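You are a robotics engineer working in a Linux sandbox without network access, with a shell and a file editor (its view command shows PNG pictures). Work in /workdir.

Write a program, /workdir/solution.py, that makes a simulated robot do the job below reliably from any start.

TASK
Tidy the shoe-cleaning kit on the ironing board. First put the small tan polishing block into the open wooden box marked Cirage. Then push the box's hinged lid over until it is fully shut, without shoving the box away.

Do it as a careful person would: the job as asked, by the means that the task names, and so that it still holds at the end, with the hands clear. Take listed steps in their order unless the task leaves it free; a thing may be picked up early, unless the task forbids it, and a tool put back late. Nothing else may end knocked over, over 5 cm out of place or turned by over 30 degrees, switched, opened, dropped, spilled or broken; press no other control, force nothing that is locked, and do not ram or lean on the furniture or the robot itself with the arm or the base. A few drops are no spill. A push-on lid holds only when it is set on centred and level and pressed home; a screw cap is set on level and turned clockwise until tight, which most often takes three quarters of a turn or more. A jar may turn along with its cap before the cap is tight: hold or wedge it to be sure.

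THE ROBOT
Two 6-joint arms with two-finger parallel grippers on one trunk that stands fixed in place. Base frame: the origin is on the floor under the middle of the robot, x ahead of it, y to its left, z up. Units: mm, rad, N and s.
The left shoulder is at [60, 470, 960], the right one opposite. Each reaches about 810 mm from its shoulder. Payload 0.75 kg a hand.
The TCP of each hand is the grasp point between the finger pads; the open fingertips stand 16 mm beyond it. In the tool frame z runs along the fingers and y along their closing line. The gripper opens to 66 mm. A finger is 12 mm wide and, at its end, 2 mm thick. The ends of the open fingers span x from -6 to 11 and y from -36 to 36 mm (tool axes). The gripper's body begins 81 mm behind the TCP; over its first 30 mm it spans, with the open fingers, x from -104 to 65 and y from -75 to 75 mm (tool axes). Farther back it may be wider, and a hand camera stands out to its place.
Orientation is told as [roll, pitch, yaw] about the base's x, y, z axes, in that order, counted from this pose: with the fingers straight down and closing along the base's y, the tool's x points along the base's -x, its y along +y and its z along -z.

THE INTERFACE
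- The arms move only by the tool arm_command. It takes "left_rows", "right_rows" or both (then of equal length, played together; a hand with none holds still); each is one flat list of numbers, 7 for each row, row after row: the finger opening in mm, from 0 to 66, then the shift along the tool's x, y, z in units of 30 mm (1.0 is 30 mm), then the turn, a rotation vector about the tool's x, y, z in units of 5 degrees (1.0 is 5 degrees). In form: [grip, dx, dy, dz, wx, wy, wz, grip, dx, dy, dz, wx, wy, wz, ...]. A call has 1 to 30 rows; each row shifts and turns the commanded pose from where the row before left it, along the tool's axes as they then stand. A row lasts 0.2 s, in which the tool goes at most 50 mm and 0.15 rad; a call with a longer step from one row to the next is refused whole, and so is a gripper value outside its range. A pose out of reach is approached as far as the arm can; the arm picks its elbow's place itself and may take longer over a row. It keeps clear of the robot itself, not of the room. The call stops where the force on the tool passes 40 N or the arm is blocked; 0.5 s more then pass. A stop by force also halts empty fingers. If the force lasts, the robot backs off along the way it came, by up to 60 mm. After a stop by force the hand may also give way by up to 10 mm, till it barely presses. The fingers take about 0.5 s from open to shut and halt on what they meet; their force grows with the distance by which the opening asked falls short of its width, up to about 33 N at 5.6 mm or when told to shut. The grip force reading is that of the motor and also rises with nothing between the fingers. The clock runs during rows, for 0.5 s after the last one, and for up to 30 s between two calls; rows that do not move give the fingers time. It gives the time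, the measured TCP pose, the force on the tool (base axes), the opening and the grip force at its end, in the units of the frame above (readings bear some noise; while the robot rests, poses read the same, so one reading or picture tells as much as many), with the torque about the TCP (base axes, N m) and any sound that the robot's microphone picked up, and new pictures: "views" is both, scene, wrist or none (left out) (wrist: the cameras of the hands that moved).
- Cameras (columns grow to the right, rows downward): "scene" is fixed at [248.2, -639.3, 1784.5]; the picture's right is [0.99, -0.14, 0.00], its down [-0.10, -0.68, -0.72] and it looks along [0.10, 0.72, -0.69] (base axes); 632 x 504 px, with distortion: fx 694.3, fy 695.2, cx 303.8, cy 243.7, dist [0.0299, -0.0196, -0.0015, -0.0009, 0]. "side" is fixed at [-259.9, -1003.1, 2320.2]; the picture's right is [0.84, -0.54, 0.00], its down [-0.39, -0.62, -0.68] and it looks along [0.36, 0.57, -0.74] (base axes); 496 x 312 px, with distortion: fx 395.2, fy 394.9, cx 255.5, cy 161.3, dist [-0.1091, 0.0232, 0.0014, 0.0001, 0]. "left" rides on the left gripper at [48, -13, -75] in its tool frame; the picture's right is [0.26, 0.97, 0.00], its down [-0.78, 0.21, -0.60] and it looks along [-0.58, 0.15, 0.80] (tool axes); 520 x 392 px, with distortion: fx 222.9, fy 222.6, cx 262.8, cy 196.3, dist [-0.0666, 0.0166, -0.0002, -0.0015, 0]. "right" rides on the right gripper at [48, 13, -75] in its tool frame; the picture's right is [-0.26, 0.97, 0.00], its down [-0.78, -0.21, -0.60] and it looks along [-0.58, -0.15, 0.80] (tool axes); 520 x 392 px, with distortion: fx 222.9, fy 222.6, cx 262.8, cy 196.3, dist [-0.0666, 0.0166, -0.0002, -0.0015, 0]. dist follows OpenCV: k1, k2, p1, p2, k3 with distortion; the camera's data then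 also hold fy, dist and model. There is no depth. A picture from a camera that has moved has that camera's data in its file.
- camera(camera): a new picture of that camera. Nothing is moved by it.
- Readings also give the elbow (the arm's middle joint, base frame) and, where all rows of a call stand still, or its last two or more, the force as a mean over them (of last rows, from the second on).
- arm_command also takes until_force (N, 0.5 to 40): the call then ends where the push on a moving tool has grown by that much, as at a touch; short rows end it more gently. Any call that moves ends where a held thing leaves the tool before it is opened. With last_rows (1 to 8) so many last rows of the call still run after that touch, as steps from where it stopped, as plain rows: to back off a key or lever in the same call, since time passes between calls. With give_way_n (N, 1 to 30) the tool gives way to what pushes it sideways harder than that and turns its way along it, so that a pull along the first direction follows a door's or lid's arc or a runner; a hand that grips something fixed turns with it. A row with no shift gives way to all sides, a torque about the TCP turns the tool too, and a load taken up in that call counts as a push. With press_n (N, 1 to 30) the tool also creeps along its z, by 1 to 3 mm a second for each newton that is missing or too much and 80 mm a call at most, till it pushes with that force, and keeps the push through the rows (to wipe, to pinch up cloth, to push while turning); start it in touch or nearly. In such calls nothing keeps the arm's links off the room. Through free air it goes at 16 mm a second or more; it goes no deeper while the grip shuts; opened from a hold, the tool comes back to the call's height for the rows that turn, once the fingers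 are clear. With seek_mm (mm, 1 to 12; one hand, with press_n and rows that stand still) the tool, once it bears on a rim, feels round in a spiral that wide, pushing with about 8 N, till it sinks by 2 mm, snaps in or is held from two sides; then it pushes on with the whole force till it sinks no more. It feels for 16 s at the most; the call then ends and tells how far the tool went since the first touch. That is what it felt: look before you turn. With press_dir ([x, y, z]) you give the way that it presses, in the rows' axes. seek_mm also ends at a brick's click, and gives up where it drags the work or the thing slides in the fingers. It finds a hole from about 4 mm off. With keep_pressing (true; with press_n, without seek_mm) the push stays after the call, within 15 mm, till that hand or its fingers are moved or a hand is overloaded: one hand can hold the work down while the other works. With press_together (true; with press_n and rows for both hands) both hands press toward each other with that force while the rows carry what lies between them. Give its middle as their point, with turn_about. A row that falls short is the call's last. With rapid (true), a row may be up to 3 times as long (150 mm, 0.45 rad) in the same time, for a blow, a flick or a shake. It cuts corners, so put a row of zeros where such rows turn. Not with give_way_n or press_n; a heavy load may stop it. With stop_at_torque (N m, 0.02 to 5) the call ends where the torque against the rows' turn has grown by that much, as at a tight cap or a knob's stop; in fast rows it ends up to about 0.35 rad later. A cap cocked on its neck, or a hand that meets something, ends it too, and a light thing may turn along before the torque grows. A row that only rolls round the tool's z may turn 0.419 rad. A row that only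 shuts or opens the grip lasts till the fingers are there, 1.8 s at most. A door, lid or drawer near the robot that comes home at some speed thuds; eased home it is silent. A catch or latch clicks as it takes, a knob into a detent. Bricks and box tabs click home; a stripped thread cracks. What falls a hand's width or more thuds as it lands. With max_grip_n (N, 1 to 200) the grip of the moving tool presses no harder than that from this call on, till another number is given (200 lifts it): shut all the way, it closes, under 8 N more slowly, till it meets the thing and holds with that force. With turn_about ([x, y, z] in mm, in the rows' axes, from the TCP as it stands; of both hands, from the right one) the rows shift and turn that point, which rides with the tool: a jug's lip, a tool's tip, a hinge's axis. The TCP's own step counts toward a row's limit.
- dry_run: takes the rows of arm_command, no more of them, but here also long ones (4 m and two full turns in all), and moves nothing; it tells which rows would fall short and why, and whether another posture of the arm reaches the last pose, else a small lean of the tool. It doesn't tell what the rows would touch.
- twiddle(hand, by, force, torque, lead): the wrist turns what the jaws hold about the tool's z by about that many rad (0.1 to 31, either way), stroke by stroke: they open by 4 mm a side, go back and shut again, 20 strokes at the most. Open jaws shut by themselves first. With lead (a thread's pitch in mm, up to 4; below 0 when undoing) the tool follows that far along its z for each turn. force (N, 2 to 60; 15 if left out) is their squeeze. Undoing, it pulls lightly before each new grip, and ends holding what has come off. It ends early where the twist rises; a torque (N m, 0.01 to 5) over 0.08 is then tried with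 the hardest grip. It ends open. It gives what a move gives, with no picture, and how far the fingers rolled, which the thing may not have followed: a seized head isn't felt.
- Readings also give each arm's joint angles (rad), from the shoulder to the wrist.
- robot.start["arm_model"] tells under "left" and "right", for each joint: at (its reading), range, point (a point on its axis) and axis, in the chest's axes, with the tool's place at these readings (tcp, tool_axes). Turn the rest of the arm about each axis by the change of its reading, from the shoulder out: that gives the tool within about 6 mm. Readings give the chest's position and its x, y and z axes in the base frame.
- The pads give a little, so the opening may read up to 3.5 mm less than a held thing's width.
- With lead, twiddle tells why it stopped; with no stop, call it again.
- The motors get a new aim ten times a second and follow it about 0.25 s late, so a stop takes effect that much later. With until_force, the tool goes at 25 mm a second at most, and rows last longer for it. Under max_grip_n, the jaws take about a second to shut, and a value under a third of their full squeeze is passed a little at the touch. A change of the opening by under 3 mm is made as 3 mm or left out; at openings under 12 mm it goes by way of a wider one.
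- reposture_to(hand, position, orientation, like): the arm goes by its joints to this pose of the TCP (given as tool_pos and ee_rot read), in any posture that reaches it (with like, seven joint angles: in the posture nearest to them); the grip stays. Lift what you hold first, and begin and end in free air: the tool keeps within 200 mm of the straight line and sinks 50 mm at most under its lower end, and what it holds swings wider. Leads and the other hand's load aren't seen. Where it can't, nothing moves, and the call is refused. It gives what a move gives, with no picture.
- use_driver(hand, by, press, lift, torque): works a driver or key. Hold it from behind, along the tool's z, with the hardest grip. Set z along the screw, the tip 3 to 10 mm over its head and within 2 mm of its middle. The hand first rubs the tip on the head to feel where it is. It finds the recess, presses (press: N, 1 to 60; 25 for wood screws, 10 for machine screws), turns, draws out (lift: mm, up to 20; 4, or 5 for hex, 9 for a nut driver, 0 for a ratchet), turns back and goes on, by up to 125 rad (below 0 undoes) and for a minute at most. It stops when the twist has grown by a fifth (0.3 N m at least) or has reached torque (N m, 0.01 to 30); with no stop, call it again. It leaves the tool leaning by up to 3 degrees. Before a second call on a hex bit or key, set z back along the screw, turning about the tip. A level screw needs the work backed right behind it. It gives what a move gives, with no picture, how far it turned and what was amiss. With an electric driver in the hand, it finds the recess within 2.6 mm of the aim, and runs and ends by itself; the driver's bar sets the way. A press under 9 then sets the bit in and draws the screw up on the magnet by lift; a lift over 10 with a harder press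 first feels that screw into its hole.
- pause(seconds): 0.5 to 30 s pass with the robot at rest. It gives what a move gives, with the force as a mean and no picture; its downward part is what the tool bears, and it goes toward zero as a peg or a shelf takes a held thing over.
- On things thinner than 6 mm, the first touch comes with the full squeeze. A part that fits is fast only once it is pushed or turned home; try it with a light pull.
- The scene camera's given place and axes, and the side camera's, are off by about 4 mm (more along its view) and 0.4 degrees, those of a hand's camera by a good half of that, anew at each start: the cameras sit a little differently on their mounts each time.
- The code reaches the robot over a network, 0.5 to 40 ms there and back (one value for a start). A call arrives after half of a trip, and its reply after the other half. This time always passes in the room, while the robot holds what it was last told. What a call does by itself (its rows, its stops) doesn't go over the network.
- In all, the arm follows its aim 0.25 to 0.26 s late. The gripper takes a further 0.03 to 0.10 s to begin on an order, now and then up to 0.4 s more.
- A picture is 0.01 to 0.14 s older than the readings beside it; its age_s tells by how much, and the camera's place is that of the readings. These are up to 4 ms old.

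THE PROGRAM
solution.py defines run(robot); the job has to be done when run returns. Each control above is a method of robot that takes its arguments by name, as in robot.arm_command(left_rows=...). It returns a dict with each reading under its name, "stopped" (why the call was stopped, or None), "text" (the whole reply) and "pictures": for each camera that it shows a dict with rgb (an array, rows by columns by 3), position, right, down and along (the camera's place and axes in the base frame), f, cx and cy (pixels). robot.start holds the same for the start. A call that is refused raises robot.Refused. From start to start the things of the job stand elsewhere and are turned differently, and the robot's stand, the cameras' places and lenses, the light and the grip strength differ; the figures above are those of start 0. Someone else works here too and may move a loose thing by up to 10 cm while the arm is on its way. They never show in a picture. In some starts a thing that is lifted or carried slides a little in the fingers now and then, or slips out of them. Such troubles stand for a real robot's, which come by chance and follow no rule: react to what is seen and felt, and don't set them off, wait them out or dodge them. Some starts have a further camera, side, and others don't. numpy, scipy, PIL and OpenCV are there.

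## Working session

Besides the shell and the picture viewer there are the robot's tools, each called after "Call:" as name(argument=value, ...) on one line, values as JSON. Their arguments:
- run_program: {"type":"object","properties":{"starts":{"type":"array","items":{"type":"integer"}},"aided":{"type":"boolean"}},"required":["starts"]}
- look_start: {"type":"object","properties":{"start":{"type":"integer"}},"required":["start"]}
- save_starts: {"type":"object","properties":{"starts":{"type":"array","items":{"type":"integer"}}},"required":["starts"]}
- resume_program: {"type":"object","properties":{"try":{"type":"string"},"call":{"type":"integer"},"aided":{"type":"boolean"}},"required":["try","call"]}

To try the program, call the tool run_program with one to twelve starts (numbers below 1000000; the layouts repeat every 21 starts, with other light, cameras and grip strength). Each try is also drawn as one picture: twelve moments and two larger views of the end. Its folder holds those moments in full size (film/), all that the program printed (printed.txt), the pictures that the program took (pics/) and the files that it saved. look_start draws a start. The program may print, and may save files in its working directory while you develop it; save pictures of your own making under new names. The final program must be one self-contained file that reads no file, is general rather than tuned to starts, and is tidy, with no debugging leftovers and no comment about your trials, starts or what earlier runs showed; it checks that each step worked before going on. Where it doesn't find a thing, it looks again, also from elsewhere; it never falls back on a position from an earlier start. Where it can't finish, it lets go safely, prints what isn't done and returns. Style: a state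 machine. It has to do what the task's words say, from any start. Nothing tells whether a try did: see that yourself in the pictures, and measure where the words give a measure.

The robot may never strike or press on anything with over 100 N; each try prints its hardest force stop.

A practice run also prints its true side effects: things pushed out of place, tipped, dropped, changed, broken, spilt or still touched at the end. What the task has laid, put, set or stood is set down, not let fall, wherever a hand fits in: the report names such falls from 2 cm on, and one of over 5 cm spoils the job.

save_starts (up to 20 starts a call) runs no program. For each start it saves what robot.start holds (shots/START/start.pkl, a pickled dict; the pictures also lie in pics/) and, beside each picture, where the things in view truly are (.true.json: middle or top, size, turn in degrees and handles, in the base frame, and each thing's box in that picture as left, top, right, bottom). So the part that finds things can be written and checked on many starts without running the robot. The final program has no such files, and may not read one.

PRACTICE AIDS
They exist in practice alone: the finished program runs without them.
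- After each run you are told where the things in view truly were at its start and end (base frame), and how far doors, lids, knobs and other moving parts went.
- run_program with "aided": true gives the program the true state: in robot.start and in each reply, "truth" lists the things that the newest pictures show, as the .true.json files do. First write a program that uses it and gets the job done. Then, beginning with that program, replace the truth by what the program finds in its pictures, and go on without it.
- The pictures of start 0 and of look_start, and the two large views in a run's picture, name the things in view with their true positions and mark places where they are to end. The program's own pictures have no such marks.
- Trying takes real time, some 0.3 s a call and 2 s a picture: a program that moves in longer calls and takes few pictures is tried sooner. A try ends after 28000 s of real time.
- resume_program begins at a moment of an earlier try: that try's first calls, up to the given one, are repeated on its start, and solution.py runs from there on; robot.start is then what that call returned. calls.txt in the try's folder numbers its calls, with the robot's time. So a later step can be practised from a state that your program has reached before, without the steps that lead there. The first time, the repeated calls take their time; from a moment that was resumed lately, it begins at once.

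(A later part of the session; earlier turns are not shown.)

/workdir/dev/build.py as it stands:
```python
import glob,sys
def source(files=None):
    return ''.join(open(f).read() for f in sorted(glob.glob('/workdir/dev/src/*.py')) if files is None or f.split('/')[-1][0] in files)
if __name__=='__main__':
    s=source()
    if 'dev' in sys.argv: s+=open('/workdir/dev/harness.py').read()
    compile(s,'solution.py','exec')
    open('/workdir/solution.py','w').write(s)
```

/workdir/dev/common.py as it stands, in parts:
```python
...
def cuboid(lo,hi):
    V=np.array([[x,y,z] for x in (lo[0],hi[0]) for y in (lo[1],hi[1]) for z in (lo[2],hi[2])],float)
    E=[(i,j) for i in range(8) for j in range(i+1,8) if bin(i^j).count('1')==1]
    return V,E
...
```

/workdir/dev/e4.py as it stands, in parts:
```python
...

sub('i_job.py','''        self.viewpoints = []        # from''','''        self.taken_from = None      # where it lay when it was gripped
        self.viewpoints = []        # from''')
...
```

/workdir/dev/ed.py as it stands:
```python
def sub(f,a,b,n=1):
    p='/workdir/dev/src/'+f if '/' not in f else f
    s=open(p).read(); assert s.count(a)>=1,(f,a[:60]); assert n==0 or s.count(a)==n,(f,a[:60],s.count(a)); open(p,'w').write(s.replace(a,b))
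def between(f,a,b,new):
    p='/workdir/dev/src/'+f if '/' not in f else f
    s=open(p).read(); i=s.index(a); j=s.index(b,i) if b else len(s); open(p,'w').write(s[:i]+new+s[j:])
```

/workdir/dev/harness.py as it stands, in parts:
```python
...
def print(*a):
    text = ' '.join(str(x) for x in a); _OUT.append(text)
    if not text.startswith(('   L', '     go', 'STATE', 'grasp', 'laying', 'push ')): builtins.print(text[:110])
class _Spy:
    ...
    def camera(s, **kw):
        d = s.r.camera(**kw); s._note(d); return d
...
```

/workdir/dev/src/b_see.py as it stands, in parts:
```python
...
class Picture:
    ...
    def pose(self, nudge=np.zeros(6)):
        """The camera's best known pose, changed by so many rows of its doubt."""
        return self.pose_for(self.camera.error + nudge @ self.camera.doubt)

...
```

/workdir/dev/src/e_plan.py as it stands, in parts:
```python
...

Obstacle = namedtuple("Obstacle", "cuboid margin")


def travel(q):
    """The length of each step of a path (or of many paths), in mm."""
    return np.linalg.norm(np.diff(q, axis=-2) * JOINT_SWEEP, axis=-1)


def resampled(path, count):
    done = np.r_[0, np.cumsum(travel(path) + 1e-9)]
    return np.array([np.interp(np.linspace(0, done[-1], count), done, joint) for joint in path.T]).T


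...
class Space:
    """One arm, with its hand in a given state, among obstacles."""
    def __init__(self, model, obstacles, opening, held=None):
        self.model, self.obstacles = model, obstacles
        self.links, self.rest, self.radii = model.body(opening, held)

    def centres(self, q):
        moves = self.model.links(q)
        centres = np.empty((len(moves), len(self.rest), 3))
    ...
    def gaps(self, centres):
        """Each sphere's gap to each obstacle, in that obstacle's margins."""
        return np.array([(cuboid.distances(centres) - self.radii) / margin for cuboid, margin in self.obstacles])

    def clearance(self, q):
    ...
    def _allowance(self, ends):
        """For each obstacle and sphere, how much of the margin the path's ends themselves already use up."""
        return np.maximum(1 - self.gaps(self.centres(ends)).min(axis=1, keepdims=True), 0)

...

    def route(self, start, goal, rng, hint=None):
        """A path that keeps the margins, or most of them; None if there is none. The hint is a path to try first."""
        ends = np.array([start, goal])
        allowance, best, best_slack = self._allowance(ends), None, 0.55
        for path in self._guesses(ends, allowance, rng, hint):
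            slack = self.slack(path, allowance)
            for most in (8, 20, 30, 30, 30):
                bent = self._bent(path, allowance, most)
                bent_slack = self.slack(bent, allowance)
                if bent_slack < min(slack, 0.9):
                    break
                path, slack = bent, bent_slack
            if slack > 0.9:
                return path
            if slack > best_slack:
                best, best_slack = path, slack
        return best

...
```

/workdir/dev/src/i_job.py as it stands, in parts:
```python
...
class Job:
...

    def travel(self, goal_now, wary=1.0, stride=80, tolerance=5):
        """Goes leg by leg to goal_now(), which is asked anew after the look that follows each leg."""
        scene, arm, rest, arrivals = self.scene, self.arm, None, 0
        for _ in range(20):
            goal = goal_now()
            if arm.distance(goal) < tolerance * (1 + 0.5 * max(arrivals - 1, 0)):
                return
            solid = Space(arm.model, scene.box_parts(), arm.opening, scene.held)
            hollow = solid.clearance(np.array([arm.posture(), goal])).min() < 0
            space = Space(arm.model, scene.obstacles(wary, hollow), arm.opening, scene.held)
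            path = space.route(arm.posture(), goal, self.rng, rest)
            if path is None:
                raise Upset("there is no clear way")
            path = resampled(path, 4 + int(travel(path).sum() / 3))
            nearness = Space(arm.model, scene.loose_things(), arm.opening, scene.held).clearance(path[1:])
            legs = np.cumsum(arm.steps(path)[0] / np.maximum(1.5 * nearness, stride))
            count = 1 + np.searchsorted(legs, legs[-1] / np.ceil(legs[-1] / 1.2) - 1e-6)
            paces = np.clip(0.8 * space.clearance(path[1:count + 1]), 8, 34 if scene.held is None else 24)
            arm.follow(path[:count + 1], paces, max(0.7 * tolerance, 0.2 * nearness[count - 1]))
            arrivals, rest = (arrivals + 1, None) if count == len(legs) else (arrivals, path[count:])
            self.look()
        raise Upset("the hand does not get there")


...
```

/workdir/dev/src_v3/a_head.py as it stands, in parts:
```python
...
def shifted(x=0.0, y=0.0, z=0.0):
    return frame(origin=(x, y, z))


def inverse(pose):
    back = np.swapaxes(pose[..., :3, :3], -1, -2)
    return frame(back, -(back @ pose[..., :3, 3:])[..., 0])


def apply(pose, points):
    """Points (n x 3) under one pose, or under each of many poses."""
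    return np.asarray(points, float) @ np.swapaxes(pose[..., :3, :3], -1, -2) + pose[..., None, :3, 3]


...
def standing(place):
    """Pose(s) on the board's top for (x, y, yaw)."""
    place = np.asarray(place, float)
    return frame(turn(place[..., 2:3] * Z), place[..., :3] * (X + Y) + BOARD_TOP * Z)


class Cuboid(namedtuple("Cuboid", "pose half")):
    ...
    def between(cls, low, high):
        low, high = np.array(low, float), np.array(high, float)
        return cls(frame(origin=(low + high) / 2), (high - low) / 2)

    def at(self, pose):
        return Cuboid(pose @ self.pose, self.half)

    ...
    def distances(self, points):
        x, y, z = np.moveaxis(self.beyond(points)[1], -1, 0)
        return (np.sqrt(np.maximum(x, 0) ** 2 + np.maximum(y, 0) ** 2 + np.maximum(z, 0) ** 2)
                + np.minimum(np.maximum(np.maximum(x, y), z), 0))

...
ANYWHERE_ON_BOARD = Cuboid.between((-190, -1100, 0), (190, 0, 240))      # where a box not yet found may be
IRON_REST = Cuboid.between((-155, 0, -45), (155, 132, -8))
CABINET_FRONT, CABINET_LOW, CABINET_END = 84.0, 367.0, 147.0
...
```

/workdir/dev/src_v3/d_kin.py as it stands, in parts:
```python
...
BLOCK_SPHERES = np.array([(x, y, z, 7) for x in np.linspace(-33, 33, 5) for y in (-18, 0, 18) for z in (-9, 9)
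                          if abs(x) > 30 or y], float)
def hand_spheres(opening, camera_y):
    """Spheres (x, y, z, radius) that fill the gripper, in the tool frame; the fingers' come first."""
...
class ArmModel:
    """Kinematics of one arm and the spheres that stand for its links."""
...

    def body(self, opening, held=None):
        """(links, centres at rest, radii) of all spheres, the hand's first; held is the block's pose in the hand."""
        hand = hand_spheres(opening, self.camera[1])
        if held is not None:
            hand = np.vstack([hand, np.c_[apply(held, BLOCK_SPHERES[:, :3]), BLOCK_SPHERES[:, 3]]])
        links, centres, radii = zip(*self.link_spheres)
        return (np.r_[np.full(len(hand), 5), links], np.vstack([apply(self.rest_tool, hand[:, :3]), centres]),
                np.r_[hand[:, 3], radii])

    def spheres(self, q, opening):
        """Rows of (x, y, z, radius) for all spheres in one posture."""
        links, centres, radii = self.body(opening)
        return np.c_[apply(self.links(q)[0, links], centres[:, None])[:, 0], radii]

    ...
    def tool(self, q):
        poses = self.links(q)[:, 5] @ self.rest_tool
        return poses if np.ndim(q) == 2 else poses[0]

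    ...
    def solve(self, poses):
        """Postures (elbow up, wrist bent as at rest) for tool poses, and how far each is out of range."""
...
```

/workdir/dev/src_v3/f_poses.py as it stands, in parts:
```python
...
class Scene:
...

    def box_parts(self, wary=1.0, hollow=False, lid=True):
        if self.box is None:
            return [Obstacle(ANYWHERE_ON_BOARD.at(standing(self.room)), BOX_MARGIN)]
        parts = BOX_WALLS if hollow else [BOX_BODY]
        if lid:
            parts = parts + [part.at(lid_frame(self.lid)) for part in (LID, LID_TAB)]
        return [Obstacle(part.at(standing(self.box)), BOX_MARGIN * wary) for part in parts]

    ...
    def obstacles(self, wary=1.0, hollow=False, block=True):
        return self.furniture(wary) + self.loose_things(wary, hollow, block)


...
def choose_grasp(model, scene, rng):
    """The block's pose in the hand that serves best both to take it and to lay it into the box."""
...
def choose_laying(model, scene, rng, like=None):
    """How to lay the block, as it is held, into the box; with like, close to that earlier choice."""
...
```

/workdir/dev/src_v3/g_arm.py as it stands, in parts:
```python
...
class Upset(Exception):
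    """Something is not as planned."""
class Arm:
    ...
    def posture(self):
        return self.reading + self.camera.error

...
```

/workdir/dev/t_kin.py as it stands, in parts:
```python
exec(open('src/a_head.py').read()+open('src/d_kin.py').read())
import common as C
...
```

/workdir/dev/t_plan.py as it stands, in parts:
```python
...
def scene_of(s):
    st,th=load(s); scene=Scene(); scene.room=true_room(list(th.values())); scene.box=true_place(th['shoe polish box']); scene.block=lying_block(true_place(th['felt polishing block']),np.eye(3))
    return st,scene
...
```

```bash
cd /workdir/dev; python - <<'E'
from ed import *
sub('e_plan.py','''Obstacle = namedtuple("Obstacle", "cuboid margin")''','''Obstacle = namedtuple("Obstacle", "cuboid margin")
Fence = namedtuple("Fence", "cuboid margin")                # an obstacle for the held block alone''')
sub('e_plan.py','''        self.links, self.rest, self.radii = model.body(opening, held)
''','''        self.links, self.rest, self.radii = model.body(opening, held)
        self.spared = np.zeros((len(obstacles), 1, len(self.radii)))
        self.spared[[isinstance(one, Fence) for one in obstacles], :, :-len(BLOCK_SPHERES)] = 1000
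''')
sub('e_plan.py','''        return np.array([(cuboid.distances(centres) - self.radii) / margin for cuboid, margin in self.obstacles])
''','''        return self.spared + [(cuboid.distances(centres) - self.radii) / margin for cuboid, margin in self.obstacles]
''')
between('d_kin.py','    def body(','    def spheres(','''    def body(self, opening, held=None):
        """(links, centres at rest, radii) of the spheres of the hand, the arm and the block, if held at this pose."""
        def on_hand(spheres, pose):
            return [(5, centre, radius) for centre, radius in zip(apply(pose, spheres[:, :3]), spheres[:, 3])]

        spheres = on_hand(hand_spheres(opening, self.camera[1]), self.rest_tool) + self.link_spheres
        if held is not None:
            spheres += on_hand(BLOCK_SPHERES, self.rest_tool @ held)
        return tuple(map(np.array, zip(*spheres)))

''')
sub('a_head.py','''IRON_REST = ''','''OFF_THE_BOARD = [Cuboid.between((-900, -1400, -200), (-190, 900, 900)), Cuboid.between((190, -1400, -200), (900, 900, 900)),
                 Cuboid.between((-900, 0, -200), (900, 900, 900))]
IRON_REST = ''')
sub('f_poses.py','''    def box_parts(self''','''    def fences(self):
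        """What keeps a carried block over the board."""
        return [Fence(part.at(standing(self.room)), 10.0) for part in OFF_THE_BOARD]

    def box_parts(self''')
E
cat > t_fence.py <<'E'
from t_plan import *
for s in eval(sys.argv[1]):
    st,scene=scene_of(s); res=[]
    for side in ('left','right'):
        m=ArmModel(st,side); m.side=side
        if np.linalg.norm(scene.box[:2]-m.shoulder[:2])<800: res.append((m,choose_grasp(m,scene,rng)))
    m,g=min(res,key=lambda r:r[1].cost)
    qg=m.solve((shifted(z=25)@scene.block@inverse(g.held))[None])[0][0]
    scene.held=g.held; scene.block=None
    L=choose_laying(m,scene,rng); out=''
    for f in ([],scene.fences()):
        t=time.time(); r=Space(m,scene.obstacles(2)+f,49,g.held).route(qg,L.high,rng)
        if r is None: out+=' | none %.0fs'%(time.time()-t); continue
        P=apply(inverse(standing(scene.room)),(m.tool(resampled(r,100))@g.held)[:,:3,3]); e=np.minimum(190-np.abs(P[:,0]),-P[:,1])
        out+=' | len %4.0f/%4.0f edge %4.0f top %3.0f %2.0fs'%(travel(r).sum(),np.linalg.norm(np.diff(P,axis=0),axis=1).sum(),e.min(),P[:,2].max(),time.time()-t)
    print(s,m.side[0],round(g.cost),out,(L.high-qg).round(1),flush=True)
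E
export OMP_NUM_THREADS=1; (python t_fence.py 'range(0,21,2)' > a.txt & python t_fence.py 'range(1,21,2)' > b.txt; wait); cat a.txt b.txt | sort -n
```

```text
0 r 23  | len  767/ 702 edge -138 top 169  2s | len  589/ 456 edge   56 top 195  3s [-0.4 -0.1 -0.1  0.7 -0.7  2.5]
1 l 12  | len  200/ 271 edge   85 top 164  1s | len  192/ 256 edge   85 top 164  1s [-0.1 -0.2  0.1 -0.7  0.1 -1. ]
2 r 14  | len  503/ 522 edge   -3 top 162  2s | len  580/ 501 edge   50 top 203  3s [-0.   0.4 -0.9 -0.8  0.1 -0.3]
3 r 11  | len  328/ 319 edge   45 top 169  2s | len  348/ 308 edge   45 top 174  2s [-0.2  0.2 -0.6 -0.5  0.2  1.1]
4 r 15  | len  178/ 302 edge   40 top 172  0s | len  173/ 277 edge   40 top 171  0s [-0.2 -0.  -0.2 -0.4 -0.2 -0.4]
5 r 15  | len  852/ 860 edge -129 top 329  3s | len 1023/ 691 edge   59 top 303  3s [-0.3  0.7 -1.2  0.5  0.6 -1.4]
6 l 13  | len  748/ 711 edge   31 top 335  2s | len  627/ 579 edge   63 top 302  2s [-0.3 -0.3  0.2 -0.3 -0.4  1.7]
7 r 13  | len  819/ 841 edge  -81 top 318  2s | len  891/ 749 edge   81 top 265  3s [ 0.3  0.6 -1.1 -0.8  0.3 -1.7]
8 r 12  | len  570/ 594 edge  -47 top 224  2s | len  505/ 346 edge   58 top 179  2s [-0.2  0.3 -0.9 -0.3  0.5 -0.7]
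9 l 12  | len  551/ 636 edge   27 top 275  2s | len  616/ 661 edge   56 top 295  3s [-0.4 -0.1 -0.3  0.1  0.   3.1]
10 l 13  | len  260/ 294 edge   80 top 178  1s | len  264/ 301 edge   80 top 182  1s [-0.1 -0.2  0.1 -0.8  0.2 -2. ]
11 l 11  | len  348/ 314 edge   56 top 182  1s | len  341/ 294 edge   73 top 183  1s [-0.1 -0.4  0.3 -0.5 -0.  -2.2]
12 l 12  | len  203/ 258 edge   81 top 169  1s | len  201/ 261 edge   81 top 168  1s [-0.1  0.  -0.2 -0.7  0.3  1. ]
13 r 23  | len  228/ 272 edge   87 top 162  1s | len  227/ 280 edge   87 top 161  1s [ 0.2 -0.  -0.2 -0.2 -0.5  1.1]
14 r 19  | len  227/ 280 edge   57 top 177  1s | len  228/ 252 edge   86 top 177  1s [-0.2  0.1 -0.4  0.1 -0.1  0.1]
15 l 16  | len  713/ 609 edge  -94 top 161  2s | len  703/ 522 edge   83 top 284  4s [-0.3 -0.1 -0.1 -0.3 -0.   4.7]
16 l 15  | len  719/ 888 edge -129 top 365  2s | len  896/ 703 edge   52 top 329  3s [-0.6  0.3 -0.6  1.1  0.3  3. ]
17 r 11  | len  385/ 297 edge   52 top 180  1s | len  404/ 310 edge   52 top 199  2s [-0.2  0.3 -0.7 -0.2  0.2 -1.3]
18 l 17  | len  580/ 374 edge   21 top 178  1s | len  632/ 399 edge   72 top 250  2s [-0.3 -0.4  0.3 -0.4 -0.2  3.9]
19 r 12  | len  393/ 334 edge   42 top 169  1s | len  440/ 308 edge   79 top 182  1s [-0.3 -0.  -0.3 -0.2 -0.2  3.3]
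20 l 61  | len  504/ 730 edge  -56 top 331  2s | len  468/ 536 edge   50 top 317  2s [-0.2  0.2 -0.7 -0.1 -0.  -1.6]
```

```bash
cd /workdir/dev; sed -i 's/for f in (\[\],scene.fences()):/for f in (scene.fences(),scene.fences()+[Fence(Cuboid.between((-900,-900,240),(900,900,900)).at(standing(scene.room)),10.)]):/' t_fence.py; export OMP_NUM_THREADS=1; (python t_fence.py '[5,6,7,18,0]' > a.txt & python t_fence.py '[9,15,16,20,2]' > b.txt; wait); cat a.txt b.txt | sort -n
```

```text
0 r 23  | len  574/ 585 edge   60 top 276  3s | len  674/ 613 edge   62 top 159  5s [-0.3 -0.1 -0.1  0.1 -0.6  2.8]
2 r 14  | len  469/ 393 edge   50 top 169  2s | len  484/ 386 edge   50 top 165  2s [-0.   0.4 -0.9 -0.7  0.1 -0.3]
5 r 16  | len  930/ 717 edge   59 top 171  3s | len  908/ 760 edge   59 top 161  5s [-0.2  0.5 -1.1 -0.3  0.4  1.8]
6 l 13  | len  662/ 626 edge   65 top 307  3s | len  728/ 696 edge   62 top 178  4s [-0.3 -0.3  0.2 -0.3 -0.4  1.7]
7 r 13  | len  702/ 375 edge   81 top 172  2s | len  746/ 365 edge   81 top 168  3s [ 0.3  0.6 -1.1 -0.8  0.2 -1.6]
9 l 12  | len  590/ 557 edge   56 top 309  3s | len  972/ 605 edge   56 top 161  5s [-0.4 -0.1 -0.3  0.1  0.   3.1]
15 l 16  | len  814/ 665 edge   64 top 382  2s | len  642/ 428 edge   43 top 183  3s [-0.3 -0.1 -0.1 -0.3  0.   4.7]
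16 l 15  | len  640/ 622 edge   52 top 328  3s | len  867/ 520 edge   52 top 168  5s [-0.3  0.1 -0.6  0.1  0.2  3.4]
18 l 17  | len  552/ 357 edge   67 top 187  2s | len  550/ 322 edge   68 top 168  2s [-0.3 -0.4  0.4 -0.4 -0.2  3.9]
20 l 64  | len  489/ 530 edge   48 top 319  3s | none 5s [-0.2  0.2 -0.6  0.1 -0.  -1.7]
```

```bash
cd /workdir/dev; python - <<'E'
from ed import *
sub('a_head.py','''IRON_REST = ''','''HIGH_OVER_BOARD = Cuboid.between((-900, -1400, 240), (900, 900, 900))
IRON_REST = ''')
between('f_poses.py','    def fences(self','    def box_parts(self','''    def fence_sets(self):
        """Fences, the strictest set first, that keep a held block low and over the board."""
        *sides, above = (Fence(part.at(standing(self.room)), 10.0) for part in OFF_THE_BOARD + [HIGH_OVER_BOARD])
        return [] if self.held is None else [sides + [above], sides]

''')
sub('e_plan.py','''    def route(self, start, goal, rng, hint=None):
        """A path that keeps the margins, or most of them; None if there is none. The hint is a path to try first."""
        ends = np.array([start, goal])
        allowance, best, best_slack = self._allowance(ends), None, 0.55
''','''    def route(self, start, goal, rng, hint, least_slack):
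        """A path that keeps the margins, or at least this share of them, else None. The hint is tried first."""
        ends = np.array([start, goal])
        allowance, best, best_slack = self._allowance(ends), None, least_slack
''')
sub('i_job.py','''            path = space.route(arm.posture(), goal, self.rng, rest)
            if path is None:
                raise Upset("there is no clear way")
            path = resampled(path, 4 + int(travel(path).sum() / 3))
''','''            path = self.route(space.obstacles, goal, rest)
''')
sub('i_job.py','''    def travel(self''','''    def route(self, obstacles, goal, hint):
        """A finely divided path, within the strictest fences that leave room for one."""
        arm = self.arm
        for fences in self.scene.fence_sets() + [[]]:
            space = Space(arm.model, obstacles + fences, arm.opening, self.scene.held)
            path = space.route(arm.posture(), goal, self.rng, hint, 0.85 if fences else 0.55)
            if path is not None:
                return resampled(path, 4 + int(travel(path).sum() / 3))
        raise Upset("there is no clear way")

    def travel(self''')
E
cat fake.py | head -60
```

```text
# dry test of the control flow: a fake robot that follows its commands exactly and returns the start pictures
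import sys; sys.path.insert(0,'/workdir'); from common import load
exec(open('/workdir/solution.py').read())
st,th=load(int(sys.argv[1]))
class R:
    start=st
    class Refused(Exception): pass
    def __init__(s): s.m={k:ArmModel(st,k) for k in('left','right')}; s.p={k:m.tool(m.rest) for k,m in s.m.items()}; s.n=0
    def camera(s,camera):
        s.n+=1
        if s.n>4: raise SystemExit
        return {'pictures':{camera:st['pictures'][camera]}}
    def arm_command(s,**kw):
        (k,rows),=kw.items(); k=k[:-5]; rows=np.array(rows).reshape(-1,7)
        assert np.linalg.norm(rows[:,1:4],axis=1).max()*30<50 and np.linalg.norm(rows[:,4:],axis=1).max()*rad(5)<.15
        for r in rows: s.p[k]=s.p[k]@frame(turn(r[4:]*rad(5)),r[1:4]*30)
        q=s.m[k].solve(s.p[k][None])[0][0]; d=dict(st); d['pictures']={}; d[k+'_joint angles']=np.insert(q,2,0); d['stopped']=None; print(len(rows),'rows'); return d
run(R())
```

```bash
cd /workdir/dev; python build.py dev; OMP_NUM_THREADS=1 python fake.py 3 | tail -3
```

```text
15 rows
14 rows
cpu 21 s, sim 0 s, looks 2
```

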